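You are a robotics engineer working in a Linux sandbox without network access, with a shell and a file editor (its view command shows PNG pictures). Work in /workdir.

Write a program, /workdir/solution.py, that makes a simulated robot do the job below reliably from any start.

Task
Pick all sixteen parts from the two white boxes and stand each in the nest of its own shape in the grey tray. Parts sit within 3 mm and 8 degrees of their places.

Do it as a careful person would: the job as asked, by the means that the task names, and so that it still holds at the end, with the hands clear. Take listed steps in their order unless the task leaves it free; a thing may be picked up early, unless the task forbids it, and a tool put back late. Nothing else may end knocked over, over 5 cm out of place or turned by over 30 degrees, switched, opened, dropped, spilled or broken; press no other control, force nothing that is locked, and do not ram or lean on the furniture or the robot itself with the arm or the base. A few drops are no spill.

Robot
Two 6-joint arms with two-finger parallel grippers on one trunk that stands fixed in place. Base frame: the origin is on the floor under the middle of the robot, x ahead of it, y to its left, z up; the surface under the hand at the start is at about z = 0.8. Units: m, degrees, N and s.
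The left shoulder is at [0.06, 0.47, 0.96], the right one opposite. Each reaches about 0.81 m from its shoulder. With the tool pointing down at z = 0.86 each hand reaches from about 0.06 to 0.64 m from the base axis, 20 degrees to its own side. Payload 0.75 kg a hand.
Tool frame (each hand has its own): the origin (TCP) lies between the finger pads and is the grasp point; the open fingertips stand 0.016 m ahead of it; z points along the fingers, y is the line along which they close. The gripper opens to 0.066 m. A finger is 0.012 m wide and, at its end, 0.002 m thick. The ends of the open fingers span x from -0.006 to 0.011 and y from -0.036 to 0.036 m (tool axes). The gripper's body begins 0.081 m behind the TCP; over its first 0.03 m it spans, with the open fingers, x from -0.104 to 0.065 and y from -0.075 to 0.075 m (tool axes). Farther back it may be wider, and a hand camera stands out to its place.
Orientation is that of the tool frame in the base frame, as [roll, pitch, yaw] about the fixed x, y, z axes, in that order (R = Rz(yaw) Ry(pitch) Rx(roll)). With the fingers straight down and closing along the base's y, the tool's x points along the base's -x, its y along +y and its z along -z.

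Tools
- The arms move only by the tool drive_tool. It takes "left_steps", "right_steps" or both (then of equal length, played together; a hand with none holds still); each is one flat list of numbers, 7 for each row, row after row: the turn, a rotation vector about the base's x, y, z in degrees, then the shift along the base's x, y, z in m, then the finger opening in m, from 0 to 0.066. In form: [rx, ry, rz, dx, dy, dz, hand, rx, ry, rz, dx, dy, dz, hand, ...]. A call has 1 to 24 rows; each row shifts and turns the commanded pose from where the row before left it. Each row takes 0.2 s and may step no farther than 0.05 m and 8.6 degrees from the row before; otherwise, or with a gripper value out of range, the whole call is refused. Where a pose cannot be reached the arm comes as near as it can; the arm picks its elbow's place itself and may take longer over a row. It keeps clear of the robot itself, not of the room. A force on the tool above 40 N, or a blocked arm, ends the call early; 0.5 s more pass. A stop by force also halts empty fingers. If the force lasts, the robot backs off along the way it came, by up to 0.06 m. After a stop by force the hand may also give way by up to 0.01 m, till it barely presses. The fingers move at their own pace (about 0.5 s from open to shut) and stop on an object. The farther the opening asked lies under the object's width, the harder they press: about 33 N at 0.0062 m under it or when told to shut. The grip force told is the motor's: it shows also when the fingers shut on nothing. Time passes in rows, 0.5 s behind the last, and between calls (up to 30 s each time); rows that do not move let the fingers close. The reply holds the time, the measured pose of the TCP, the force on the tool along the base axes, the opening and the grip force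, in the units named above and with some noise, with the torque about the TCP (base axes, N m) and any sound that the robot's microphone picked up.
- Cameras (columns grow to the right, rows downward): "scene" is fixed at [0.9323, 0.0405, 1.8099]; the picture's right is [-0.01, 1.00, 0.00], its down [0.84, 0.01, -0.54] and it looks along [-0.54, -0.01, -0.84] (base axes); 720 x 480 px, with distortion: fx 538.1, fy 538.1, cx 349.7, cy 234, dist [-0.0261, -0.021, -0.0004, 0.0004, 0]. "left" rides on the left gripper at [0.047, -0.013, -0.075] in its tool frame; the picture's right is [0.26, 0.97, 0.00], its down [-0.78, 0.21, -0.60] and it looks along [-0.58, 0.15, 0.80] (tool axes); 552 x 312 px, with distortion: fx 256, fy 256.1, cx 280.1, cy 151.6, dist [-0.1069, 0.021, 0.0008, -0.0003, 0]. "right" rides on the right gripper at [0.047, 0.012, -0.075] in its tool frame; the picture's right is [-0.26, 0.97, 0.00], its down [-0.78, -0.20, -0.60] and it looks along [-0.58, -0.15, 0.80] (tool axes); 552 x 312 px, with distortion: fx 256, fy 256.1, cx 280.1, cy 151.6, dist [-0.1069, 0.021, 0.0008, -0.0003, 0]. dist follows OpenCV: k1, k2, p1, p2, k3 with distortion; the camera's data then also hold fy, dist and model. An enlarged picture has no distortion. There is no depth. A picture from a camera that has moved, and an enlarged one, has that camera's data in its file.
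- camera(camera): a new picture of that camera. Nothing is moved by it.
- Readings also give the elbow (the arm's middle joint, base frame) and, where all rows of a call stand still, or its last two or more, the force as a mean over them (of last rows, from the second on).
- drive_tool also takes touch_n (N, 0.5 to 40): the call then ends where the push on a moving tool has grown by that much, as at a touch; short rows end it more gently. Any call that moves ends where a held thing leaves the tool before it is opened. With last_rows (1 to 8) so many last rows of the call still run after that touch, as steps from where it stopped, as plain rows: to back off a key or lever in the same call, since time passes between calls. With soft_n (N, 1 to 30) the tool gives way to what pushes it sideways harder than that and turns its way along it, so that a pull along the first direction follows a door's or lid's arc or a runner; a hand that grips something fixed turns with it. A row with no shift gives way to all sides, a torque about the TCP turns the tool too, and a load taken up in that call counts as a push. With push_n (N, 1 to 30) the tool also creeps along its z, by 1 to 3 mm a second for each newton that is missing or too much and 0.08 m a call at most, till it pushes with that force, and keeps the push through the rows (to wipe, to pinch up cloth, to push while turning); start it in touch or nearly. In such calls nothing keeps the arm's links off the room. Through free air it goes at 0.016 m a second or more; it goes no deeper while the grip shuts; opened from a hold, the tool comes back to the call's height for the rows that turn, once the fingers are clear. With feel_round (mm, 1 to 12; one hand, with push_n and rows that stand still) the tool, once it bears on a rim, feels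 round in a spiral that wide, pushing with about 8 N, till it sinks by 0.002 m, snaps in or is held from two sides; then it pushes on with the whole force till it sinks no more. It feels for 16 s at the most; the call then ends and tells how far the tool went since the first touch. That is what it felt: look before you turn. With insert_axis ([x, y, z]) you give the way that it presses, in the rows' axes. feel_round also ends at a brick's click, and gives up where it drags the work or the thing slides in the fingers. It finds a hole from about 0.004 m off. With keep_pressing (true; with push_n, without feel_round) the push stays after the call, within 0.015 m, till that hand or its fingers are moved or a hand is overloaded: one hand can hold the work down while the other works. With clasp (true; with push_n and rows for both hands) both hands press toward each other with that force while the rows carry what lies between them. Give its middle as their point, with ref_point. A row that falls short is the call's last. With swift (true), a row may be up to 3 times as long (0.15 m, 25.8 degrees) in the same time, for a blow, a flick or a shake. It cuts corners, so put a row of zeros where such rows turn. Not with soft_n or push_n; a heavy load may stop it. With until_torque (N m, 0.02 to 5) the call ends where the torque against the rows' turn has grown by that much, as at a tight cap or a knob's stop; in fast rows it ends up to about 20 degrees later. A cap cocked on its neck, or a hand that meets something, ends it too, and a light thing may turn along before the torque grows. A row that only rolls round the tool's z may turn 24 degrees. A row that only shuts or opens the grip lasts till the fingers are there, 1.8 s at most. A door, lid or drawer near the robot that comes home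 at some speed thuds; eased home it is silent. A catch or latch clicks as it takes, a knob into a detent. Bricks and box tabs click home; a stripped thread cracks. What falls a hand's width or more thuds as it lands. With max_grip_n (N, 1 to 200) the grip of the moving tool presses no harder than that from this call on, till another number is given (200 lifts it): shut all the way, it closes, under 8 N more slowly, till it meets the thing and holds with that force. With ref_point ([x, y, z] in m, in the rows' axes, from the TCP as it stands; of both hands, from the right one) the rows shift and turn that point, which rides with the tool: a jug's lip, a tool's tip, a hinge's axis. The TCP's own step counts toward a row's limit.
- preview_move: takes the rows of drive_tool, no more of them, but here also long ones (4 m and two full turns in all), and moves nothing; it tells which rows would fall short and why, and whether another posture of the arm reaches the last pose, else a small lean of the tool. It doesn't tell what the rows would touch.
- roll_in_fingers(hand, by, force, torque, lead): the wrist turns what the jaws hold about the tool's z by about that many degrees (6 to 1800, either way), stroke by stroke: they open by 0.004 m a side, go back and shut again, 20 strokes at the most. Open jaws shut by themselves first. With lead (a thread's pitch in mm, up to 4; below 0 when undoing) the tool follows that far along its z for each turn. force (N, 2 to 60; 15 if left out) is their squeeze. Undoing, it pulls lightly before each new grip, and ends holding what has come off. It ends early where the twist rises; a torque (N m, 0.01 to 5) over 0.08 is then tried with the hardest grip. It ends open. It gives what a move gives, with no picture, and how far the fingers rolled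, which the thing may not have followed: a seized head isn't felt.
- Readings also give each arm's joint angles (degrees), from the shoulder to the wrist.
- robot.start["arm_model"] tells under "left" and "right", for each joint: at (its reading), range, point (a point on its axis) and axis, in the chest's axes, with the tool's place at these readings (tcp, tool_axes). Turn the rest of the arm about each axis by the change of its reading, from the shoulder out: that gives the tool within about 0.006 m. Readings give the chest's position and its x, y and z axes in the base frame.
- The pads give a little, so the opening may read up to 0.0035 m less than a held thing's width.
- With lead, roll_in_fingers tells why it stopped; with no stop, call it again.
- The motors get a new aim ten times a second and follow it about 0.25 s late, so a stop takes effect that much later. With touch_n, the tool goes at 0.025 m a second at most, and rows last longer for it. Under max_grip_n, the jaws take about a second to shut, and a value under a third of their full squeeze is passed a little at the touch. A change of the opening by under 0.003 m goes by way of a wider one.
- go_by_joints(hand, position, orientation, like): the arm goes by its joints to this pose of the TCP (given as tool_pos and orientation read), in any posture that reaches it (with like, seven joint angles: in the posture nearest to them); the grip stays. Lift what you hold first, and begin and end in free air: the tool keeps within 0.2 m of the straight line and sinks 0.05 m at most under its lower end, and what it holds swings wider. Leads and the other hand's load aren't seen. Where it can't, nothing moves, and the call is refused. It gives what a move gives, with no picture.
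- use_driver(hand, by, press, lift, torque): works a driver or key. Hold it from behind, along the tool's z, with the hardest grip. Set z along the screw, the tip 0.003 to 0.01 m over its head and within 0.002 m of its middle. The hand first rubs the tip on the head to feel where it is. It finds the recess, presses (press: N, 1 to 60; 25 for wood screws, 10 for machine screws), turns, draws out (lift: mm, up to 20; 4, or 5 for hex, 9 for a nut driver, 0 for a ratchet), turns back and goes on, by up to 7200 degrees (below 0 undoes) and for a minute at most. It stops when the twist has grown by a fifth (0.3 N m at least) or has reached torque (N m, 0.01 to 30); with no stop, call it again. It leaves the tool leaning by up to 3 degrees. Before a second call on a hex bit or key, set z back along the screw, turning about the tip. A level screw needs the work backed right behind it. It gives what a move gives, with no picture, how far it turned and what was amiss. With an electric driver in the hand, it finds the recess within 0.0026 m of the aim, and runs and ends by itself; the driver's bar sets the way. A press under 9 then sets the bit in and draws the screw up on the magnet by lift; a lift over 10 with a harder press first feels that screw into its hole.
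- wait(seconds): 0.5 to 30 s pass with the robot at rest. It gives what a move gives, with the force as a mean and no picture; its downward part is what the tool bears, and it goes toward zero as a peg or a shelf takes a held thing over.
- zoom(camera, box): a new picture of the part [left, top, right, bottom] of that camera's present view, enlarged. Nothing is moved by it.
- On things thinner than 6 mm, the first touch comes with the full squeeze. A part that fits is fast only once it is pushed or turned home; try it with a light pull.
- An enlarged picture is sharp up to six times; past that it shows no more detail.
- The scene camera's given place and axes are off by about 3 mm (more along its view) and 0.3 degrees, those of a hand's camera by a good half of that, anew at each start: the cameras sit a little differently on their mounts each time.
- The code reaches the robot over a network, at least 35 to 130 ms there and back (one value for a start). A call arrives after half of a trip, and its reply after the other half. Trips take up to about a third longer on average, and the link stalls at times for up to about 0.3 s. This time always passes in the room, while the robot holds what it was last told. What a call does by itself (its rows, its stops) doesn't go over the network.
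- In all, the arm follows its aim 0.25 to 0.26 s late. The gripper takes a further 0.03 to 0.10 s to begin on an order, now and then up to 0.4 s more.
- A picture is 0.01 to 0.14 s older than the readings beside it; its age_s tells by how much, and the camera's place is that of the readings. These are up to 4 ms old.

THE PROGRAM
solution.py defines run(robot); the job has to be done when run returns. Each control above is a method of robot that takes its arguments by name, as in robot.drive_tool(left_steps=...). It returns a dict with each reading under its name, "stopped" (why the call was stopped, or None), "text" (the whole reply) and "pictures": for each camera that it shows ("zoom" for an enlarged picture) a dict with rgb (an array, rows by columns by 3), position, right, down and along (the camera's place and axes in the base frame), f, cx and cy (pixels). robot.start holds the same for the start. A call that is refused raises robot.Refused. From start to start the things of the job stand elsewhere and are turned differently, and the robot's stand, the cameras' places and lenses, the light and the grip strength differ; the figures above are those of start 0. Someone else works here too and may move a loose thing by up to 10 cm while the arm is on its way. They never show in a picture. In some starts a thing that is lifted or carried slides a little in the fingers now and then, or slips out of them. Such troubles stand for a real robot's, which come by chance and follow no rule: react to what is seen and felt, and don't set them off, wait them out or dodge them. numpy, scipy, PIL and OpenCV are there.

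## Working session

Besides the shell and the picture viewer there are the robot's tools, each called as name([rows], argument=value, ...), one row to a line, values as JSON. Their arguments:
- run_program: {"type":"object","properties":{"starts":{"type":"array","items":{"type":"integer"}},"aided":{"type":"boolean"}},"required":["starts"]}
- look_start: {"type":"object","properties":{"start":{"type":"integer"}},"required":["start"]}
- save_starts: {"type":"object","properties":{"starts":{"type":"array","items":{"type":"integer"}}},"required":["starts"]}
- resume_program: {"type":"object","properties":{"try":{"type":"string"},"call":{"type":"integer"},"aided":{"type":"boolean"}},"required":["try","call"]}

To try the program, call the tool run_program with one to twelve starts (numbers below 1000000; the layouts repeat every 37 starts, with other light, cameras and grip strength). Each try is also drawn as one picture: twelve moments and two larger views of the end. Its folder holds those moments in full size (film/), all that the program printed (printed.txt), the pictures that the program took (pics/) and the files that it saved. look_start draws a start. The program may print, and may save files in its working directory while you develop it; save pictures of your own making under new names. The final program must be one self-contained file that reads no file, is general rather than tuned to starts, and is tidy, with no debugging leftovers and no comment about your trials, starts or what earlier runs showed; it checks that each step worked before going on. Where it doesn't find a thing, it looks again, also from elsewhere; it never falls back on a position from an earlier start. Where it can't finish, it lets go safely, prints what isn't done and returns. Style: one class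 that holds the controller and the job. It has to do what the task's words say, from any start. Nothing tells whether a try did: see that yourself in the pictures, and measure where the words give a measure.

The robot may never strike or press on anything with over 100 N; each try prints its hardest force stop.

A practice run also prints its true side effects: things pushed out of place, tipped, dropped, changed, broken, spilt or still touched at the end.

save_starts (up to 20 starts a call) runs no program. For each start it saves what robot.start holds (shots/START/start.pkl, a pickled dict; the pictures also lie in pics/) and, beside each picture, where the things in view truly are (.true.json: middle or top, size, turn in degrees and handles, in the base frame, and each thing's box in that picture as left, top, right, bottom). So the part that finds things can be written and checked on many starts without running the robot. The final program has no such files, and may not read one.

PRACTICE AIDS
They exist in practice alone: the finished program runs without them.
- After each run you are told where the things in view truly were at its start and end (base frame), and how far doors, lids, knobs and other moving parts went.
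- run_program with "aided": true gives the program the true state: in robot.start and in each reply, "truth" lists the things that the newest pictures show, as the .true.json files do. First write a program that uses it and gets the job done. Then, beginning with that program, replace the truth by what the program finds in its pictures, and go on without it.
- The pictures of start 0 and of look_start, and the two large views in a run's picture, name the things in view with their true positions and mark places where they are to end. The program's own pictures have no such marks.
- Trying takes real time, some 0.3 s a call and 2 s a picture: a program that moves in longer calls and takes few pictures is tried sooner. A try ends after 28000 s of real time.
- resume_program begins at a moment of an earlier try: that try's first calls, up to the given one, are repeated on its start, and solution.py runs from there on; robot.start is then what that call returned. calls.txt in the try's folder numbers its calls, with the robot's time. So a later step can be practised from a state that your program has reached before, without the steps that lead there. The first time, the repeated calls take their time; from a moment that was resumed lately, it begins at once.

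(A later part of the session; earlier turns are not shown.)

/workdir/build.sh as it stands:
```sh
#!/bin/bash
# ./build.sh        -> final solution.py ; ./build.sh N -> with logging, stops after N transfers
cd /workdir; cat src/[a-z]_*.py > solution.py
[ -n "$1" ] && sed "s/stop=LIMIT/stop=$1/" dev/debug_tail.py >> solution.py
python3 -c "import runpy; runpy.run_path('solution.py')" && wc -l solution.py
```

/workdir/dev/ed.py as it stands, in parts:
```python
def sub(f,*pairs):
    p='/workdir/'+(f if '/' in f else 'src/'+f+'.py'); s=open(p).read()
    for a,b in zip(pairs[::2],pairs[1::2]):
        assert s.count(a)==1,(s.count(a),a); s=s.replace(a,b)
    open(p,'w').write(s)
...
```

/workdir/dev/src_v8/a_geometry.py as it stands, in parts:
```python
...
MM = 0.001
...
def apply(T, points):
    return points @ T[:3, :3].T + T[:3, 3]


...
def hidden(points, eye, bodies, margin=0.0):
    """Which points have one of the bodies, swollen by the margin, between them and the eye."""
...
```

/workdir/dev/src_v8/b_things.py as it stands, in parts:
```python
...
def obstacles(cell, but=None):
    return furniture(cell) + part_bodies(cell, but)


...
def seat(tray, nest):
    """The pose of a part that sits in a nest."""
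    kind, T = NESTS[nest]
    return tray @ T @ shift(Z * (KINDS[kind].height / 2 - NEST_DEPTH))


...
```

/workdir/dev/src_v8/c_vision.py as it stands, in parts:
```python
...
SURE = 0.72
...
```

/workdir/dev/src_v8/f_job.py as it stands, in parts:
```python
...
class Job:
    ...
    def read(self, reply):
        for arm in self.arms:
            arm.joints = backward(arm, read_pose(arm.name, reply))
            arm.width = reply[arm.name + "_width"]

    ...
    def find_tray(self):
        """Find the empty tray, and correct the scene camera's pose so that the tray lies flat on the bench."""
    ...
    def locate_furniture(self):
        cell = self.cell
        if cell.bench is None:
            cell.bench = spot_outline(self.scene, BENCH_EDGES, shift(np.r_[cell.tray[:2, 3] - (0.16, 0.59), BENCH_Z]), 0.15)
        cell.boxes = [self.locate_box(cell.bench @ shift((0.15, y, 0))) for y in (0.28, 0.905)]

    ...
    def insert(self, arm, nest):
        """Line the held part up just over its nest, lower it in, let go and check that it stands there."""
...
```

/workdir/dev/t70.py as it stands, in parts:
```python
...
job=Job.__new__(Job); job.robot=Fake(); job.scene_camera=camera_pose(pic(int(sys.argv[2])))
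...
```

View /workdir/runs/035_start3016/pics/458_scene.png

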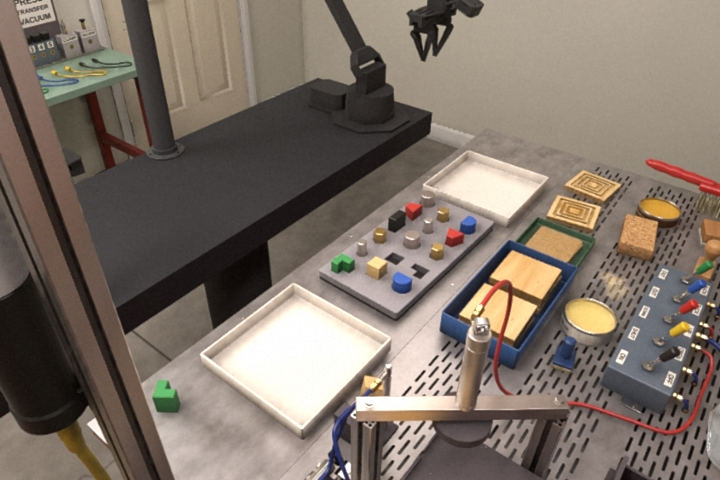

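```bash
cd /workdir && sed -n 34,118p src/b_things.py; cat > dev/t71.py <<'E'
import sys
sys.argv=['',sys.argv[1],sys.argv[2]]
s=open('dev/t70.py').read().split('for n in sys.argv[2:]')[0]; exec(s)
job.robot.n=5; job.find_tray(); job.locate_furniture()
p=np.array([[0.375,-0.435,0.818]]); eye=job.scene_camera[:3,3]
for b in obstacles(cell):
    if hidden(p,eye,[b],10*MM)[0]: print('hides',(b.low-cell.bench[:3,3]).round(3),(b.high-cell.bench[:3,3]).round(3),[m for m in range(-30,11,2) if hidden(p,eye,[b],m*MM)[0]][:1])
print(eye-cell.bench[:3,3])
E
OMP_NUM_THREADS=1 python3 dev/t71.py 035_start3016 5
```

```text
def prism(outline, height, turns, colour, pinches, mirror=X, pieces=(slice(None),)):
    """A kind of part, given in mm. A pinch is (direction in degrees, middle, width, cost of using it)."""
    outline, height = np.array(outline) * MM, height * MM
    edges, sharp = prism_edges(outline, height)
    spins = [turn(Z * 2 * np.pi * i / turns) for i in range(turns)]
    bodies = [solid(np.vstack([at_height(outline[piece], z) for z in (-height / 2, height / 2)])) for piece in pieces]
    rim = np.vstack([outline, line_edges(ring(outline), 8 * MM)[:, 0]]) if len(outline) < 9 else outline[::2]
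    return Record(outline=outline, height=height, turns=turns, colour=colour, pinches=pinches, edges=edges, sharp=sharp,
                  round=turns > 6, symmetries=np.array(spins + [s @ turn(unit(mirror) * np.pi) for s in spins]),
                  bodies=bodies, skin=np.vstack([at_height(rim, z) for z in np.linspace(-0.5, 0.5, 4) * height]))


KINDS = {
    "hex spacer": prism(regular(13, 6), 36, 6, "brass", [(30, (0, 0), 22.5, 0), (0, (0, 0), 26, 6)]),
    "round billet": prism(regular(15, 24), 38, 24, "steel", [(0, (0, 0), 30, 0)]),
    "guide pin": prism(regular(9, 24), 42, 24, "steel", [(0, (0, 0), 18, 0)]),
    "square block": prism(rectangle(26, 26), 40, 4, "wood", [(0, (0, 0), 26, 0)]),
    "corner stop": prism(np.array([(0, 0), (30, 0), (30, 15), (15, 15), (15, 30), (0, 30)]) - 12.5, 36, 1, "green",
                         [(0, (2.5, -5), 30, 0), (90, (-5, 2.5), 30, 0), (135, (2.5, 2.5), 42.4, 9)],
                         mirror=X + Y, pieces=([0, 1, 2, 3], [0, 3, 4, 5])),
    "clamp wedge": prism([(13, -17), (13, 17), (-13, 7), (-13, -7)], 36, 1, "red",
                         [(0, (0, 0), 26, 0), (69, (7.3, 2.2), 31.7, 6), (111, (7.3, -2.2), 31.7, 6)]),
    "feed cam": prism(arc(17, np.linspace(-1, 1, 17) * np.arccos(-8 / 17)), 36, 1, "blue",
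                      [(0, (4.5, 0), 25, 0), (90, (0.5, 0), 34, 2)]),
    "pusher head": prism(rectangle(17, 36), 44, 2, "black", [(0, (0, 0), 16, 0), (90, (0, 0), 36, 0.5)]),
}

# Kind, place on the tray's top (mm) and turn (degrees).
NESTS = [(kind, shift((x * MM, y * MM, 0)) @ turn(Z * angle * DEG)) for kind, x, y, angle in (
    ("corner stop", -56, -140, -90), ("guide pin", -56, -84, 0), ("hex spacer", -56, -28, 90),
    ("pusher head", -56, 28, 0), ("clamp wedge", -57, 84, 0), ("round billet", -56, 140, 0),
    ("square block", 0, -112, 0), ("square block", 0, -56, 0), ("round billet", 0, 0, 0),
    ("guide pin", 0, 56, 0), ("hex spacer", 0, 112, 0),
    ("feed cam", 56, -112, -90), ("corner stop", 56, -56, 180), ("hex spacer", 56, 0, 0),
    ("clamp wedge", 56, 55, 90), ("feed cam", 56, 112, 0))]
ALL_NESTS = frozenset(range(len(NESTS)))
MOUTHS = [apply(T, at_height(grown(KINDS[kind].outline, NEST_PLAY), 0)) for kind, T in NESTS]
MOUTH_EDGES = [line_edges(ring(mouth), 3 * MM) for mouth in MOUTHS]
NEST_EDGES = np.vstack(MOUTH_EDGES)
NEST_HOLLOWS = [solid(np.vstack([mouth + Z, mouth - Z])) for mouth in MOUTHS]
TRAY_BODY = block(-TRAY_SIZE * (0.5, 0.5, 1), TRAY_SIZE * (0.5, 0.5, 0))


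def box_bodies():
    half = BOX_SIDE / 2
    wall = block((half - BOX_WALL, -half, 0), (half, half, BOX_HEIGHT))
    return [placed(turn(Z * i * np.pi / 2), [wall])[0] for i in range(4)]


def bench_bodies():
    """The machine and the stock on the bench, measured from the bench's near right corner."""
    blocks = [((278, 200, 0), (343, 268, 6)), ((278, 202, 0), (336, 229, 42)),  # stop block on its plate
              ((405, 40, 0), (560, 280, 58)), ((295, -200, 0), (560, 30, 110)),  # press bed, magazine
              ((290, 458, 0), (432, 722, 42)), ((294, 730, 0), (424, 866, 22)),  # blanks, cork
              ((290, 880, 0), (400, 1135, 10)), ((560, 150, 0), (720, 900, 100)),  # coasters, valves
              ((455, 500, 0), (560, 1135, 45))]  # stamp, tins and cork block
    rods = [(6, [(329, 252, 0), (329, 252, 138)]),  # stop cylinder
            (12, [(318, 30, 29), (317, 163, 29)]),  # pusher cylinder
            (19, [(360, 169, 0), (360, 169, 170)]), (19, [(522, 303, 0), (522, 303, 170)]),  # press posts
            (15, [(346, 160, 160), (534, 312, 160)]), (16, [(439, 236, 170), (439, 236, 296)]),  # press beam, ram
            (42, [(439, 236, 110), (439, 236, 135)]), (25, [(297, -30, 0), (297, -30, 800)]),  # press plate, guard post
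            (5, [(329, 252, 130), (331, 175, 130), (332, 144, 116), (345, 125, 92), (376, 127, 58), (390, 126, 10)]),
            (5, [(324, 45, 55), (330, 102, 56), (332, 130, 78), (332, 150, 118)]),  # blue hoses
            (5, [(435, 245, 277), (421, 302, 272), (419, 340, 259), (419, 361, 240), (420, 377, 205),
                 (420, 374, 110), (431, 378, 58), (463, 405, 12), (530, 460, 6)])]  # red hose
    return ([block(*np.array(corners) * MM) for corners in blocks]
            + [rod(np.array(a) * MM, np.array(b) * MM, radius * MM) for radius, path in rods for a, b in zip(path, path[1:])])


BENCH_SIZE = np.array([450, 1210]) * MM  # as far as the arms reach
BENCH_BODIES = bench_bodies()
BENCH_EDGES = line_edges(np.array([((0, 0, 0), (0, 1210, 0)), ((268, 0, 0), (268, 1210, 0))]) * MM, 16 * MM)
BENCH_EDGES = np.vstack([BENCH_EDGES, line_edges(np.array([
    ((0, 0, 0), (268, 0, 0)), ((0, 1210, 0), (268, 1210, 0)), ((290, 458, 42), (432, 458, 42)),
    ((278, 268, 6), (343, 268, 6)), *ring(np.array([(278, 202, 42), (278, 229, 42), (336, 229, 42), (336, 202, 42)]))]) * MM, 6 * MM)])
BOX_BODIES = box_bodies()
BOX_EDGES = line_edges([side for width in (BOX_SIDE, BOX_SIDE - 2 * BOX_WALL)
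                        for side in ring(at_height(rectangle(width, width), BOX_HEIGHT))], 10 * MM)


def furniture(cell):
    """Everything on the bench but the parts."""
    return (placed(cell.tray, [TRAY_BODY]) + placed(cell.bench, BENCH_BODIES)
            + [wall for box in cell.boxes for wall in placed(box, BOX_BODIES)])

hides [ 0.27  -0.057 -0.   ] [ 0.324 -0.003  0.8  ] [-4]
[ 0.57337382 -0.13349909  0.67321267]
```

```bash
cd /workdir && python3 - <<'E'
import sys; sys.path.insert(0,'dev')
from ed import sub
sub('c_vision','''    tops = np.reshape([P[:3, 3] + Z * other.height * 0.45 for other, P in known_parts(cell)], (-1, 3))
''','''    tops = np.reshape([apply(P, piece.corners.mean(0)) + Z * other.height * 0.45
                       for other, P in known_parts(cell) for piece in other.bodies], (-1, 3))
''')
sub('f_job','''        if match.score < (0.42 if plain and part.score > SURE else 0.52):
''','''        seated = any(np.linalg.norm((seat(cell.tray, nest) - match.pose)[:3, 3]) < 10 * MM for nest in cell.filled)
        if seated or match.score < (0.42 if plain and part.score > SURE else 0.52):
''')
E
OMP_NUM_THREADS=1 python3 dev/t70.py 035_start3016 5 458 497 740 | tail -32; sed -n '/^def apply/,/^$/p' src/a_geometry.py
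```

```text
    True square block [0.692 0.392 0.825] 33 0.68 0.0 14.2
    False square block [0.689 0.391 0.826] 32 0.57 0.0 11.8
    False square block [0.694 0.379 0.825] 46 0.56 0.0 9.8
    False square block [0.693 0.505 0.827] 44 0.55 0.0 9.2
    False square block [0.693 0.505 0.827] 43 0.55 0.0 9.1
    False square block [ 0.6   -0.253  0.82 ] 0 0.53 0.0 2.3
    False square block [0.692 0.497 0.827] 43 0.52 0.0 7.9
    False square block [ 0.6   -0.242  0.815] 90 0.5 0.0 3.0
    False square block [0.693 0.492 0.827] 38 0.5 0.0 7.9
bench [ 0.311 -0.534  0.8  ]
497 empty [(12, 'corner stop'), (7, 'square block')] 31
    True square block [0.689 0.39  0.826] 32 0.6 0.0 12.6
    False square block [0.693 0.506 0.827] 42 0.57 0.0 9.6
    False square block [0.694 0.379 0.825] 46 0.56 0.0 9.8
    False square block [0.693 0.505 0.827] 43 0.56 0.0 9.1
    False square block [0.693 0.505 0.827] 43 0.55 0.0 8.9
    False square block [0.692 0.497 0.827] 43 0.53 0.0 8.0
    False square block [0.692 0.497 0.827] 43 0.52 0.0 7.9
    False square block [ 0.6   -0.253  0.82 ] 0 0.5 0.0 1.9
    False corner stop [ 0.386 -0.442  0.818] 0 0.49 0.0 1.5
bench [ 0.311 -0.534  0.8  ]
740 empty [(12, 'corner stop'), (7, 'square block')] 30
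    True square block [0.691 0.381 0.827] 34 0.59 0.0 12.0
    False square block [0.689 0.391 0.826] 31 0.56 0.0 11.7
    False square block [0.693 0.506 0.827] 41 0.54 0.0 8.5
    False square block [0.693 0.505 0.827] 42 0.54 0.0 8.7
    False square block [ 0.6   -0.253  0.82 ] 0 0.53 0.0 2.3
    False corner stop [ 0.393 -0.446  0.818] 0 0.52 0.0 1.9
    False square block [0.692 0.497 0.827] 43 0.51 0.0 7.7
    False square block [0.692 0.497 0.827] 43 0.51 0.0 7.5
    False square block [ 0.604 -0.251  0.823] 14 0.5 0.0 2.4
bench [ 0.311 -0.534  0.8  ]
def apply(T, points):
    return points @ T[:3, :3].T + T[:3, 3]
```

```bash
cd /workdir && ./build.sh && cp -r src dev/src_v9
```

```text
1850 solution.py
```

run_program(starts=[3053,3034,3036,3037,3041,3042,3045,3046,3047,3048,3049,3050], aided=false)

```text
start 3053: the program ran to its end; ended at 706 s after 476 calls; force stops 0; side effects: none; picture: runs/036_start3053/film.png
truly, at the start (base frame, m): grey nest tray middle [0.453, 0.077, 0.811], turned -91.0 degrees; hex spacer middle [0.335, -0.163, 0.818], turned -46.0 degrees; hex spacer middle [0.518, 0.421, 0.822], turned 97.0 degrees; hex spacer middle [0.473, 0.373, 0.822], turned 34.0 degrees; round billet middle [0.42, 0.526, 0.819], turned 129.0 degrees; round billet middle [0.409, 0.289, 0.823], turned 19.0 degrees; guide pin middle [0.323, 0.421, 0.821], turned -28.0 degrees; guide pin middle [0.339, 0.327, 0.821], turned -94.0 degrees; square block middle [0.601, -0.254, 0.824], turned 35.0 degrees; square block middle [0.529, -0.3, 0.824], turned -107.0 degrees; corner stop middle [0.508, 0.565, 0.818], turned 5.0 degrees; corner stop middle [0.375, -0.435, 0.818], turned 38.0 degrees; clamp wedge middle [0.548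, 0.372, 0.822], turned -20.0 degrees; clamp wedge middle [0.434, -0.427, 0.818], turned 80.0 degrees; feed cam middle [0.546, -0.225, 0.822], turned -84.0 degrees; feed cam middle [0.395, -0.249, 0.822], turned 128.0 degrees
truly, at the end (base frame, m): grey nest tray middle [0.453, 0.077, 0.811], turned -91.0 degrees; hex spacer middle [0.51, 0.076, 0.826], turned -61.0 degrees; hex spacer middle [0.455, 0.189, 0.826], turned 58.0 degrees; hex spacer middle [0.396, 0.051, 0.826], turned 29.0 degrees; round billet middle [0.4, 0.219, 0.827], turned 91.0 degrees; round billet middle [0.453, 0.077, 0.827], turned 59.0 degrees; guide pin middle [0.454, 0.134, 0.829], turned -61.0 degrees; guide pin middle [0.395, -0.005, 0.829], turned -158.0 degrees; square block middle [0.452, 0.021, 0.828], turned 89.0 degrees; square block middle [0.451, -0.034, 0.828], turned -1.0 degrees; corner stop middle [0.506, 0.017, 0.826], turned 179.0 degrees; corner stop middle [0.396, -0.063, 0.826], turned -91.0 degrees; clamp wedge middle [0.398, 0.162, 0.826], turned 88.0 degrees; clamp wedge middle [0.511, 0.13, 0.826], turned 178.0 degrees; feed cam middle [0.516, 0.187, 0.826], turned -90.0 degrees; feed cam middle [0.507, -0.04, 0.826], turned 179.0 degrees
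All sixteen parts stand in their nests.

start 3034: the program ran to its end; ended at 636 s after 449 calls; force stops 0; side effects: none; picture: runs/036_start3034/film.png
truly, at the start (base frame, m): grey nest tray middle [0.41, -0.04, 0.811], turned -90.0 degrees; hex spacer middle [0.445, -0.432, 0.822], turned 63.0 degrees; hex spacer middle [0.501, 0.157, 0.818], turned 1.0 degrees; hex spacer middle [0.283, 0.022, 0.818], turned 132.0 degrees; round billet middle [0.322, 0.417, 0.819], turned -37.0 degrees; round billet middle [0.43, 0.215, 0.823], turned -26.0 degrees; guide pin middle [0.482, 0.302, 0.825], turned 102.0 degrees; guide pin middle [0.427, 0.429, 0.821], turned 121.0 degrees; square block middle [0.529, -0.355, 0.823], turned -111.0 degrees; square block middle [0.323, -0.404, 0.824], turned -173.0 degrees; corner stop middle [0.281, 0.14, 0.818], turned -83.0 degrees; corner stop middle [0.652, -0.226, 0.818], turned -17.0 degrees; clamp wedge middle [0.458, 0.479, 0.818], turned 130.0 degrees; clamp wedge middle [0.462, -0.354, 0.822], turned 64.0 degrees; feed cam middle [0.301, -0.539, 0.818], turned -80.0 degrees; feed cam middle [0.53, -0.491, 0.818], turned 86.0 degrees
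truly, at the end (base frame, m): grey nest tray middle [0.41, -0.04, 0.811], turned -90.0 degrees; hex spacer middle [0.354, -0.069, 0.826], turned 150.0 degrees; hex spacer middle [0.466, -0.039, 0.826], turned -120.0 degrees; hex spacer middle [0.41, 0.072, 0.826], turned 119.0 degrees; round billet middle [0.353, 0.1, 0.827], turned -45.0 degrees; round billet middle [0.41, -0.04, 0.827], turned -50.0 degrees; guide pin middle [0.354, -0.125, 0.829], turned 77.0 degrees; guide pin middle [0.41, 0.016, 0.829], turned 81.0 degrees; square block middle [0.409, -0.095, 0.828], turned -90.0 degrees; square block middle [0.41, -0.151, 0.828], turned 180.0 degrees; corner stop middle [0.463, -0.098, 0.826], turned 180.0 degrees; corner stop middle [0.356, -0.183, 0.826], turned -90.0 degrees; clamp wedge middle [0.353, 0.044, 0.826], turned 90.0 degrees; clamp wedge middle [0.466, 0.015, 0.826], turned 179.0 degrees; feed cam middle [0.466, -0.157, 0.826], turned 180.0 degrees; feed cam middle [0.471, 0.072, 0.826], turned -91.0 degrees
All sixteen parts stand in their nests.

start 3036: the program ran to its end; ended at 786 s after 502 calls; force stops 0; side effects: none; picture: runs/036_start3036/film.png
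truly, at the start (base frame, m): grey nest tray middle [0.51, 0.06, 0.811], turned -90.0 degrees; hex spacer middle [0.698, -0.143, 0.818], turned -119.0 degrees; hex spacer middle [0.578, 0.463, 0.822], turned 78.0 degrees; hex spacer middle [0.474, 0.453, 0.822], turned -90.0 degrees; round billet middle [0.384, 0.374, 0.819], turned -38.0 degrees; round billet middle [0.39, 0.536, 0.819], turned -158.0 degrees; guide pin middle [0.549, 0.561, 0.821], turned 162.0 degrees; guide pin middle [0.563, 0.302, 0.825], turned -41.0 degrees; square block middle [0.601, -0.423, 0.82], turned -125.0 degrees; square block middle [0.426, -0.396, 0.82], turned -159.0 degrees; corner stop middle [0.462, 0.556, 0.818], turned 75.0 degrees; corner stop middle [0.499, -0.431, 0.818], turned -164.0 degrees; clamp wedge middle [0.533, 0.442, 0.822], turned -83.0 degrees; clamp wedge middle [0.366, -0.054, 0.818], turned 62.0 degrees; feed cam middle [0.651, -0.141, 0.818], turned -100.0 degrees; feed cam middle [0.454, -0.321, 0.822], turned 13.0 degrees
truly, at the end (base frame, m): grey nest tray middle [0.51, 0.06, 0.811], turned -90.0 degrees; hex spacer middle [0.567, 0.06, 0.826], turned -60.0 degrees; hex spacer middle [0.454, 0.031, 0.826], turned -30.0 degrees; hex spacer middle [0.509, 0.172, 0.826], turned -59.0 degrees; round billet middle [0.509, 0.06, 0.827], turned -82.0 degrees; round billet middle [0.453, 0.2, 0.827], turned 153.0 degrees; guide pin middle [0.509, 0.116, 0.829], turned 111.0 degrees; guide pin middle [0.454, -0.024, 0.829], turned -74.0 degrees; square block middle [0.511, -0.051, 0.828], turned -89.0 degrees; square block middle [0.51, 0.004, 0.828], turned 0.0 degrees; corner stop middle [0.563, 0.001, 0.826], turned 180.0 degrees; corner stop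 middle [0.457, -0.082, 0.826], turned -90.0 degrees; clamp wedge middle [0.566, 0.114, 0.826], turned 180.0 degrees; clamp wedge middle [0.453, 0.144, 0.826], turned 90.0 degrees; feed cam middle [0.57, 0.172, 0.826], turned -90.0 degrees; feed cam middle [0.566, -0.057, 0.826], turned -180.0 degrees
Looking again, because the guide pin is not where it was seen.
All sixteen parts stand in their nests.

start 3037: the program ran to its end; ended at 707 s after 505 calls; force stops 0; side effects: none; picture: runs/036_start3037/film.png
truly, at the start (base frame, m): grey nest tray middle [0.475, -0.001, 0.811], turned -89.0 degrees; hex spacer middle [0.51, -0.216, 0.822], turned 64.0 degrees; hex spacer middle [0.406, 0.247, 0.822], turned 153.0 degrees; hex spacer middle [0.508, 0.278, 0.822], turned -126.0 degrees; round billet middle [0.408, 0.493, 0.819], turned 166.0 degrees; round billet middle [0.472, 0.459, 0.819], turned -3.0 degrees; guide pin middle [0.534, 0.39, 0.825], turned -57.0 degrees; guide pin middle [0.326, 0.402, 0.821], turned -31.0 degrees; square block middle [0.639, -0.179, 0.82], turned -156.0 degrees; square block middle [0.409, -0.287, 0.824], turned -161.0 degrees; corner stop middle [0.53, 0.496, 0.818], turned 102.0 degrees; corner stop middle [0.455, -0.342, 0.822], turned -99.0 degrees; clamp wedge middle [0.339, 0.162, 0.818], turned -51.0 degrees; clamp wedge middle [0.388, -0.488, 0.818], turned -81.0 degrees; feed cam middle [0.724, -0.234, 0.818], turned -14.0 degrees; feed cam middle [0.697, -0.17, 0.818], turned -72.0 degrees
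truly, at the end (base frame, m): grey nest tray middle [0.475, -0.001, 0.811], turned -89.0 degrees; hex spacer middle [0.532, 0.001, 0.826], turned 1.0 degrees; hex spacer middle [0.42, -0.031, 0.826], turned -149.0 degrees; hex spacer middle [0.471, 0.111, 0.826], turned -178.0 degrees; round billet middle [0.415, 0.137, 0.827], turned 120.0 degrees; round billet middle [0.475, -0.001, 0.827], turned 25.0 degrees; guide pin middle [0.421, -0.087, 0.829], turned -97.0 degrees; guide pin middle [0.474, 0.055, 0.829], turned -63.0 degrees; square block middle [0.477, -0.057, 0.828], turned -89.0 degrees; square block middle [0.478, -0.113, 0.828], turned -179.0 degrees; corner stop middle [0.529, -0.059, 0.826], turned -178.0 degrees; corner stop middle [0.425, -0.144, 0.826], turned -89.0 degrees; clamp wedge middle [0.416, 0.081, 0.826], turned 91.0 degrees; clamp wedge middle [0.529, 0.056, 0.826], turned -179.0 degrees; feed cam middle [0.533, 0.112, 0.826], turned -89.0 degrees; feed cam middle [0.534, -0.115, 0.826], turned -179.0 degrees
Looking again, because the feed cam is not where it was seen.
Looking again, because the feed cam is not where it was seen.
All sixteen parts stand in their nests.

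start 3041: the program ran to its end; ended at 769 s after 511 calls; force stops 0; side effects: none; picture: runs/036_start3041/film.png
truly, at the start (base frame, m): grey nest tray middle [0.468, -0.058, 0.811], turned -92.0 degrees; hex spacer middle [0.541, -0.401, 0.822], turned 28.0 degrees; hex spacer middle [0.393, 0.432, 0.818], turned -57.0 degrees; hex spacer middle [0.324, 0.274, 0.818], turned 27.0 degrees; round billet middle [0.456, 0.337, 0.823], turned -167.0 degrees; round billet middle [0.559, 0.434, 0.819], turned 103.0 degrees; guide pin middle [0.346, 0.179, 0.821], turned -84.0 degrees; guide pin middle [0.342, 0.082, 0.821], turned 21.0 degrees; square block middle [0.627, -0.285, 0.82], turned -1.0 degrees; square block middle [0.332, -0.489, 0.82], turned -96.0 degrees; corner stop middle [0.518, 0.335, 0.822], turned 39.0 degrees; corner stop middle [0.395, -0.419, 0.822], turned 176.0 degrees; clamp wedge middle [0.516, 0.275, 0.822], turned 90.0 degrees; clamp wedge middle [0.397, -0.299, 0.822], turned 23.0 degrees; feed cam middle [0.331, -0.178, 0.818], turned -106.0 degrees; feed cam middle [0.33, -0.323, 0.818], turned 25.0 degrees
truly, at the end (base frame, m): grey nest tray middle [0.468, -0.058, 0.811], turned -92.0 degrees; hex spacer middle [0.411, -0.084, 0.826], turned 88.0 degrees; hex spacer middle [0.472, 0.053, 0.826], turned -123.0 degrees; hex spacer middle [0.524, -0.06, 0.826], turned 58.0 degrees; round billet middle [0.468, -0.059, 0.827], turned -138.0 degrees; round billet middle [0.416, 0.084, 0.827], turned 52.0 degrees; guide pin middle [0.47, -0.003, 0.829], turned -123.0 degrees; guide pin middle [0.408, -0.14, 0.829], turned 5.0 degrees; square block middle [0.465, -0.115, 0.828], turned 88.0 degrees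; square block middle [0.463, -0.171, 0.828], turned -92.0 degrees; corner stop middle [0.519, -0.119, 0.826], turned 178.0 degrees; corner stop middle [0.409, -0.199, 0.826], turned -92.0 degrees; clamp wedge middle [0.414, 0.028, 0.826], turned 88.0 degrees; clamp wedge middle [0.526, -0.006, 0.826], turned 178.0 degrees; feed cam middle [0.52, -0.177, 0.826], turned 179.0 degrees; feed cam middle [0.532, 0.051, 0.826], turned -92.0 degrees
Looking again, because the hex spacer is not seen in the fingers.
All sixteen parts stand in their nests.

start 3042: the program ran to its end; ended at 711 s after 503 calls; force stops 0; side effects: none; picture: runs/036_start3042/film.png
truly, at the start (base frame, m): grey nest tray middle [0.425, 0.031, 0.811], turned 87.0 degrees; hex spacer middle [0.351, -0.298, 0.822], turned 18.0 degrees; hex spacer middle [0.348, 0.249, 0.822], turned 84.0 degrees; hex spacer middle [0.391, 0.311, 0.822], turned -7.0 degrees; round billet middle [0.438, 0.317, 0.823], turned 163.0 degrees; round billet middle [0.363, 0.522, 0.819], turned -176.0 degrees; guide pin middle [0.464, 0.238, 0.825], turned -74.0 degrees; guide pin middle [0.281, 0.183, 0.821], turned 54.0 degrees; square block middle [0.33, -0.366, 0.824], turned 0.0 degrees; square block middle [0.279, -0.309, 0.82], turned 59.0 degrees; corner stop middle [0.279, 0.354, 0.818], turned -6.0 degrees; corner stop middle [0.495, -0.467, 0.818], turned -63.0 degrees; clamp wedge middle [0.392, 0.465, 0.818], turned 0.0 degrees; clamp wedge middle [0.35, -0.471, 0.818], turned -30.0 degrees; feed cam middle [0.296, 0.005, 0.818], turned 3.0 degrees; feed cam middle [0.419, -0.375, 0.822], turned 21.0 degrees
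truly, at the end (base frame, m): grey nest tray middle [0.425, 0.031, 0.811], turned 87.0 degrees; hex spacer middle [0.419, -0.081, 0.826], turned 57.0 degrees; hex spacer middle [0.483, 0.055, 0.826], turned 147.0 degrees; hex spacer middle [0.368, 0.033, 0.826], turned -63.0 degrees; round billet middle [0.475, -0.112, 0.827], turned -130.0 degrees; round billet middle [0.425, 0.03, 0.827], turned 134.0 degrees; guide pin middle [0.422, -0.025, 0.829], turned -54.0 degrees; guide pin middle [0.485, 0.111, 0.829], turned 81.0 degrees; square block middle [0.428, 0.087, 0.828], turned -93.0 degrees; square block middle [0.43, 0.142, 0.828], turned -93.0 degrees; corner stop middle [0.374, 0.091, 0.826], turned -3.0 degrees; corner stop middle [0.485, 0.171, 0.826], turned 88.0 degrees; clamp wedge middle [0.477, -0.055, 0.826], turned -93.0 degrees; clamp wedge middle [0.367, -0.02, 0.826], turned -3.0 degrees; feed cam middle [0.36, -0.077, 0.826], turned 88.0 degrees; feed cam middle [0.375, 0.151, 0.826], turned -3.0 degrees
All sixteen parts stand in their nests.

start 3045: the program ran to its end; ended at 732 s after 494 calls; force stops 0; side effects: none; picture: runs/036_start3045/film.png
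truly, at the start (base frame, m): grey nest tray middle [0.553, -0.075, 0.811], turned -93.0 degrees; hex spacer middle [0.68, -0.422, 0.822], turned -58.0 degrees; hex spacer middle [0.474, 0.291, 0.822], turned 15.0 degrees; hex spacer middle [0.548, 0.405, 0.818], turned 36.0 degrees; round billet middle [0.428, 0.243, 0.819], turned 174.0 degrees; round billet middle [0.53, 0.287, 0.823], turned 179.0 degrees; guide pin middle [0.578, 0.227, 0.825], turned 1.0 degrees; guide pin middle [0.68, 0.218, 0.821], turned -89.0 degrees; square block middle [0.429, -0.487, 0.82], turned -109.0 degrees; square block middle [0.696, -0.259, 0.82], turned -45.0 degrees; corner stop middle [0.474, 0.364, 0.818], turned -93.0 degrees; corner stop middle [0.493, -0.35, 0.822], turned -172.0 degrees; clamp wedge middle [0.535, 0.186, 0.822], turned 56.0 degrees; clamp wedge middle [0.46, -0.577, 0.818], turned -59.0 degrees; feed cam middle [0.514, -0.42, 0.822], turned -44.0 degrees; feed cam middle [0.638, -0.323, 0.822], turned -96.0 degrees
truly, at the end (base frame, m): grey nest tray middle [0.553, -0.075, 0.811], turned -93.0 degrees; hex spacer middle [0.494, -0.099, 0.826], turned 27.0 degrees; hex spacer middle [0.608, -0.077, 0.826], turned -63.0 degrees; hex spacer middle [0.559, 0.036, 0.826], turned -4.0 degrees; round billet middle [0.553, -0.075, 0.827], turned 122.0 degrees; round billet middle [0.505, 0.068, 0.827], turned 157.0 degrees; guide pin middle [0.492, -0.156, 0.829], turned -94.0 degrees; guide pin middle [0.556, -0.019, 0.829], turned -142.0 degrees; square block middle [0.545, -0.187, 0.828], turned -93.0 degrees; square block middle [0.549, -0.131, 0.828], turned -93.0 degrees; corner stop middle [0.603, -0.135, 0.826], turned 177.0 degrees; corner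 stop middle [0.491, -0.214, 0.826], turned -93.0 degrees; clamp wedge middle [0.501, 0.012, 0.826], turned 87.0 degrees; clamp wedge middle [0.613, -0.022, 0.826], turned 177.0 degrees; feed cam middle [0.602, -0.194, 0.826], turned 177.0 degrees; feed cam middle [0.62, 0.033, 0.826], turned -94.0 degrees
All sixteen parts stand in their nests.

start 3046: the program ran to its end; ended at 776 s after 550 calls; force stops 0; side effects: none; picture: runs/036_start3046/film.png
truly, at the start (base frame, m): grey nest tray middle [0.431, 0.132, 0.811], turned 90.0 degrees; hex spacer middle [0.279, -0.199, 0.818], turned -173.0 degrees; hex spacer middle [0.341, 0.417, 0.822], turned 112.0 degrees; hex spacer middle [0.274, 0.381, 0.818], turned 148.0 degrees; round billet middle [0.371, 0.499, 0.823], turned 105.0 degrees; round billet middle [0.307, 0.588, 0.819], turned -76.0 degrees; guide pin middle [0.453, 0.365, 0.825], turned 74.0 degrees; guide pin middle [0.485, 0.516, 0.825], turned -56.0 degrees; square block middle [0.541, -0.295, 0.82], turned 89.0 degrees; square block middle [0.299, -0.347, 0.82], turned 9.0 degrees; corner stop middle [0.366, 0.599, 0.818], turned -29.0 degrees; corner stop middle [0.326, -0.398, 0.818], turned -90.0 degrees; clamp wedge middle [0.376, 0.35, 0.822], turned -124.0 degrees; clamp wedge middle [0.415, -0.27, 0.822], turned -13.0 degrees; feed cam middle [0.483, -0.143, 0.822], turned 59.0 degrees; feed cam middle [0.632, -0.096, 0.818], turned 27.0 degrees
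truly, at the end (base frame, m): grey nest tray middle [0.431, 0.132, 0.811], turned 90.0 degrees; hex spacer middle [0.431, 0.02, 0.826], turned -120.0 degrees; hex spacer middle [0.487, 0.16, 0.826], turned 90.0 degrees; hex spacer middle [0.375, 0.132, 0.826], turned 180.0 degrees; round billet middle [0.486, -0.008, 0.827], turned 10.0 degrees; round billet middle [0.431, 0.131, 0.827], turned -148.0 degrees; guide pin middle [0.487, 0.216, 0.829], turned 56.0 degrees; guide pin middle [0.431, 0.075, 0.829], turned -113.0 degrees; square block middle [0.432, 0.188, 0.828], turned 180.0 degrees; square block middle [0.431, 0.243, 0.828], turned 90.0 degrees; corner stop middle [0.378, 0.19, 0.826], turned -1.0 degrees; corner stop middle [0.485, 0.273, 0.826], turned 90.0 degrees; clamp wedge middle [0.375, 0.077, 0.826], turned -1.0 degrees; clamp wedge middle [0.488, 0.048, 0.826], turned -90.0 degrees; feed cam middle [0.37, 0.019, 0.826], turned 90.0 degrees; feed cam middle [0.376, 0.249, 0.826], turned -1.0 degrees
Looking again, because the round billet is not where it was seen.
All sixteen parts stand in their nests.

start 3047: the program ran to its end; ended at 894 s after 572 calls; force stops 0; side effects: none; picture: runs/036_start3047/film.png
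truly, at the start (base frame, m): grey nest tray middle [0.449, -0.048, 0.811], turned -89.0 degrees; hex spacer middle [0.708, -0.265, 0.818], turned -39.0 degrees; hex spacer middle [0.45, 0.31, 0.822], turned -99.0 degrees; hex spacer middle [0.501, 0.176, 0.822], turned 8.0 degrees; round billet middle [0.55, 0.228, 0.823], turned 10.0 degrees; round billet middle [0.394, 0.406, 0.819], turned 55.0 degrees; guide pin middle [0.464, 0.458, 0.821], turned -81.0 degrees; guide pin middle [0.341, 0.337, 0.821], turned -45.0 degrees; square block middle [0.632, -0.226, 0.82], turned 47.0 degrees; square block middle [0.479, -0.294, 0.824], turned 152.0 degrees; corner stop middle [0.55, 0.43, 0.818], turned -138.0 degrees; corner stop middle [0.459, -0.358, 0.822], turned 37.0 degrees; clamp wedge middle [0.523, 0.311, 0.822], turned -164.0 degrees; clamp wedge middle [0.384, -0.345, 0.822], turned 137.0 degrees; feed cam middle [0.316, -0.247, 0.818], turned 50.0 degrees; feed cam middle [0.457, -0.515, 0.818], turned -68.0 degrees
truly, at the end (base frame, m): grey nest tray middle [0.449, -0.048, 0.811], turned -89.0 degrees; hex spacer middle [0.505, -0.048, 0.826], turned 61.0 degrees; hex spacer middle [0.449, 0.063, 0.826], turned -120.0 degrees; hex spacer middle [0.394, -0.077, 0.826], turned 31.0 degrees; round billet middle [0.45, -0.048, 0.827], turned -42.0 degrees; round billet middle [0.392, 0.092, 0.827], turned 26.0 degrees; guide pin middle [0.394, -0.132, 0.829], turned 152.0 degrees; guide pin middle [0.449, 0.008, 0.829], turned -62.0 degrees; square block middle [0.45, -0.104, 0.828], turned 1.0 degrees; square block middle [0.45, -0.16, 0.828], turned 91.0 degrees; corner stop middle [0.503, -0.106, 0.826], turned -179.0 degrees; corner stop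 middle [0.397, -0.191, 0.826], turned -90.0 degrees; clamp wedge middle [0.392, 0.034, 0.826], turned 91.0 degrees; clamp wedge middle [0.505, 0.008, 0.826], turned -180.0 degrees; feed cam middle [0.509, 0.064, 0.826], turned -91.0 degrees; feed cam middle [0.506, -0.164, 0.826], turned -179.0 degrees
Looking again, because the guide pin is not where it was seen.
Looking again, because the guide pin is not where it was seen.
All sixteen parts stand in their nests.

start 3048: the program ran to its end; ended at 629 s after 440 calls; force stops 0; side effects: none; picture: runs/036_start3048/film.png
truly, at the start (base frame, m): grey nest tray middle [0.41, -0.04, 0.811], turned -90.0 degrees; hex spacer middle [0.292, -0.328, 0.818], turned -37.0 degrees; hex spacer middle [0.279, 0.282, 0.818], turned -77.0 degrees; hex spacer middle [0.28, -0.009, 0.818], turned 169.0 degrees; round billet middle [0.496, 0.201, 0.823], turned -146.0 degrees; round billet middle [0.492, 0.453, 0.819], turned 45.0 degrees; guide pin middle [0.475, 0.3, 0.825], turned 68.0 degrees; guide pin middle [0.52, 0.118, 0.821], turned 178.0 degrees; square block middle [0.307, -0.521, 0.82], turned 144.0 degrees; square block middle [0.458, -0.379, 0.824], turned -172.0 degrees; corner stop middle [0.412, 0.235, 0.822], turned 32.0 degrees; corner stop middle [0.405, -0.344, 0.822], turned -68.0 degrees; clamp wedge middle [0.282, 0.414, 0.818], turned 129.0 degrees; clamp wedge middle [0.62, -0.213, 0.818], turned -120.0 degrees; feed cam middle [0.337, -0.327, 0.822], turned 97.0 degrees; feed cam middle [0.461, -0.519, 0.818], turned 150.0 degrees
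truly, at the end (base frame, m): grey nest tray middle [0.41, -0.04, 0.811], turned -90.0 degrees; hex spacer middle [0.467, -0.04, 0.826], turned 0.0 degrees; hex spacer middle [0.354, -0.068, 0.826], turned -150.0 degrees; hex spacer middle [0.41, 0.072, 0.826], turned -180.0 degrees; round billet middle [0.41, -0.041, 0.827], turned 178.0 degrees; round billet middle [0.353, 0.1, 0.827], turned 3.0 degrees; guide pin middle [0.41, 0.015, 0.829], turned 36.0 degrees; guide pin middle [0.355, -0.125, 0.829], turned 148.0 degrees; square block middle [0.41, -0.152, 0.828], turned 180.0 degrees; square block middle [0.41, -0.096, 0.828], turned -179.0 degrees; corner stop middle [0.464, -0.099, 0.826], turned -179.0 degrees; corner stop middle [0.356, -0.182, 0.826], turned -90.0 degrees; clamp wedge middle [0.354, 0.044, 0.826], turned 90.0 degrees; clamp wedge middle [0.467, 0.016, 0.826], turned -180.0 degrees; feed cam middle [0.471, 0.073, 0.826], turned -90.0 degrees; feed cam middle [0.466, -0.156, 0.826], turned -179.0 degrees
Looking again, because the square block is not where it was seen.
All sixteen parts stand in their nests.

start 3049: the program ran to its end; ended at 581 s after 422 calls; force stops 0; side effects: none; picture: runs/036_start3049/film.png
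truly, at the start (base frame, m): grey nest tray middle [0.375, 0.0, 0.811], turned -91.0 degrees; hex spacer middle [0.571, -0.192, 0.818], turned -154.0 degrees; hex spacer middle [0.399, 0.355, 0.822], turned 59.0 degrees; hex spacer middle [0.235, 0.099, 0.818], turned 28.0 degrees; round billet middle [0.426, 0.239, 0.823], turned -63.0 degrees; round billet middle [0.415, 0.293, 0.823], turned 147.0 degrees; guide pin middle [0.272, 0.209, 0.821], turned -122.0 degrees; guide pin middle [0.336, 0.518, 0.821], turned -14.0 degrees; square block middle [0.382, -0.478, 0.82], turned 21.0 degrees; square block middle [0.358, -0.283, 0.824], turned -117.0 degrees; corner stop middle [0.275, 0.509, 0.818], turned -5.0 degrees; corner stop middle [0.309, -0.294, 0.822], turned -79.0 degrees; clamp wedge middle [0.252, -0.004, 0.818], turned 74.0 degrees; clamp wedge middle [0.3, -0.447, 0.818], turned 67.0 degrees; feed cam middle [0.474, -0.447, 0.818], turned 125.0 degrees; feed cam middle [0.376, -0.37, 0.822], turned 40.0 degrees
truly, at the end (base frame, m): grey nest tray middle [0.375, 0.0, 0.811], turned -91.0 degrees; hex spacer middle [0.432, -0.001, 0.826], turned -122.0 degrees; hex spacer middle [0.377, 0.112, 0.826], turned -1.0 degrees; hex spacer middle [0.319, -0.026, 0.826], turned 29.0 degrees; round billet middle [0.375, -0.001, 0.827], turned 79.0 degrees; round billet middle [0.321, 0.141, 0.827], turned 138.0 degrees; guide pin middle [0.318, -0.084, 0.829], turned -87.0 degrees; guide pin middle [0.376, 0.056, 0.829], turned -70.0 degrees; square block middle [0.375, -0.055, 0.828], turned 89.0 degrees; square block middle [0.373, -0.111, 0.828], turned 179.0 degrees; corner stop middle [0.428, -0.06, 0.826], turned 180.0 degrees; corner stop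 middle [0.319, -0.142, 0.826], turned -91.0 degrees; clamp wedge middle [0.319, 0.085, 0.826], turned 89.0 degrees; clamp wedge middle [0.433, 0.054, 0.826], turned 179.0 degrees; feed cam middle [0.438, 0.112, 0.826], turned -89.0 degrees; feed cam middle [0.429, -0.117, 0.826], turned 179.0 degrees
All sixteen parts stand in their nests.

start 3050: the program ran to its end; ended at 1072 s after 703 calls; force stops 0; side effects: none; picture: runs/036_start3050/film.png
truly, at the start (base frame, m): grey nest tray middle [0.412, -0.051, 0.811], turned -90.0 degrees; hex spacer middle [0.28, -0.194, 0.818], turned -158.0 degrees; hex spacer middle [0.439, 0.341, 0.822], turned -22.0 degrees; hex spacer middle [0.457, 0.224, 0.822], turned -13.0 degrees; round billet middle [0.286, 0.058, 0.819], turned -105.0 degrees; round billet middle [0.473, 0.422, 0.819], turned -17.0 degrees; guide pin middle [0.288, 0.287, 0.821], turned 13.0 degrees; guide pin middle [0.281, 0.199, 0.821], turned -172.0 degrees; square block middle [0.557, -0.321, 0.813], turned -104.0 degrees; square block middle [0.292, -0.105, 0.82], turned -104.0 degrees; corner stop middle [0.37, 0.411, 0.818], turned 13.0 degrees; corner stop middle [0.58, -0.235, 0.818], turned 100.0 degrees; clamp wedge middle [0.285, 0.121, 0.818], turned -144.0 degrees; clamp wedge middle [0.279, -0.283, 0.818], turned 168.0 degrees; feed cam middle [0.432, -0.327, 0.822], turned 103.0 degrees; feed cam middle [0.328, -0.491, 0.818], turned 7.0 degrees
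truly, at the end (base frame, m): grey nest tray middle [0.412, -0.051, 0.811], turned -90.0 degrees; hex spacer middle [0.355, -0.08, 0.826], turned -150.0 degrees; hex spacer middle [0.468, -0.052, 0.826], turned 0.0 degrees; hex spacer middle [0.412, 0.06, 0.826], turned -60.0 degrees; round billet middle [0.357, 0.089, 0.827], turned 150.0 degrees; round billet middle [0.413, -0.052, 0.827], turned -73.0 degrees; guide pin middle [0.413, 0.004, 0.829], turned -8.0 degrees; guide pin middle [0.356, -0.136, 0.829], turned -156.0 degrees; square block middle [0.411, -0.107, 0.828], turned 90.0 degrees; square block middle [0.411, -0.164, 0.828], turned -90.0 degrees; corner stop middle [0.358, -0.194, 0.826], turned -90.0 degrees; corner stop middle [0.465, -0.11, 0.826], turned 180.0 degrees; clamp wedge middle [0.355, 0.033, 0.826], turned 90.0 degrees; clamp wedge middle [0.468, 0.004, 0.826], turned -180.0 degrees; feed cam middle [0.468, -0.168, 0.826], turned -176.0 degrees; feed cam middle [0.473, 0.061, 0.826], turned -91.0 degrees
Looking again, because the round billet is not in the fingers.
Looking again, because the left arm was stopped (stopped in row 17 (left hand): the held thing left the tool; the commanded pose is now the measured one).
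Looking again, because the square block is not where it was seen.
Looking again, because the square block is not where it was seen.
Looking again, because the square block is not where it was seen.
All sixteen parts stand in their nests.
```

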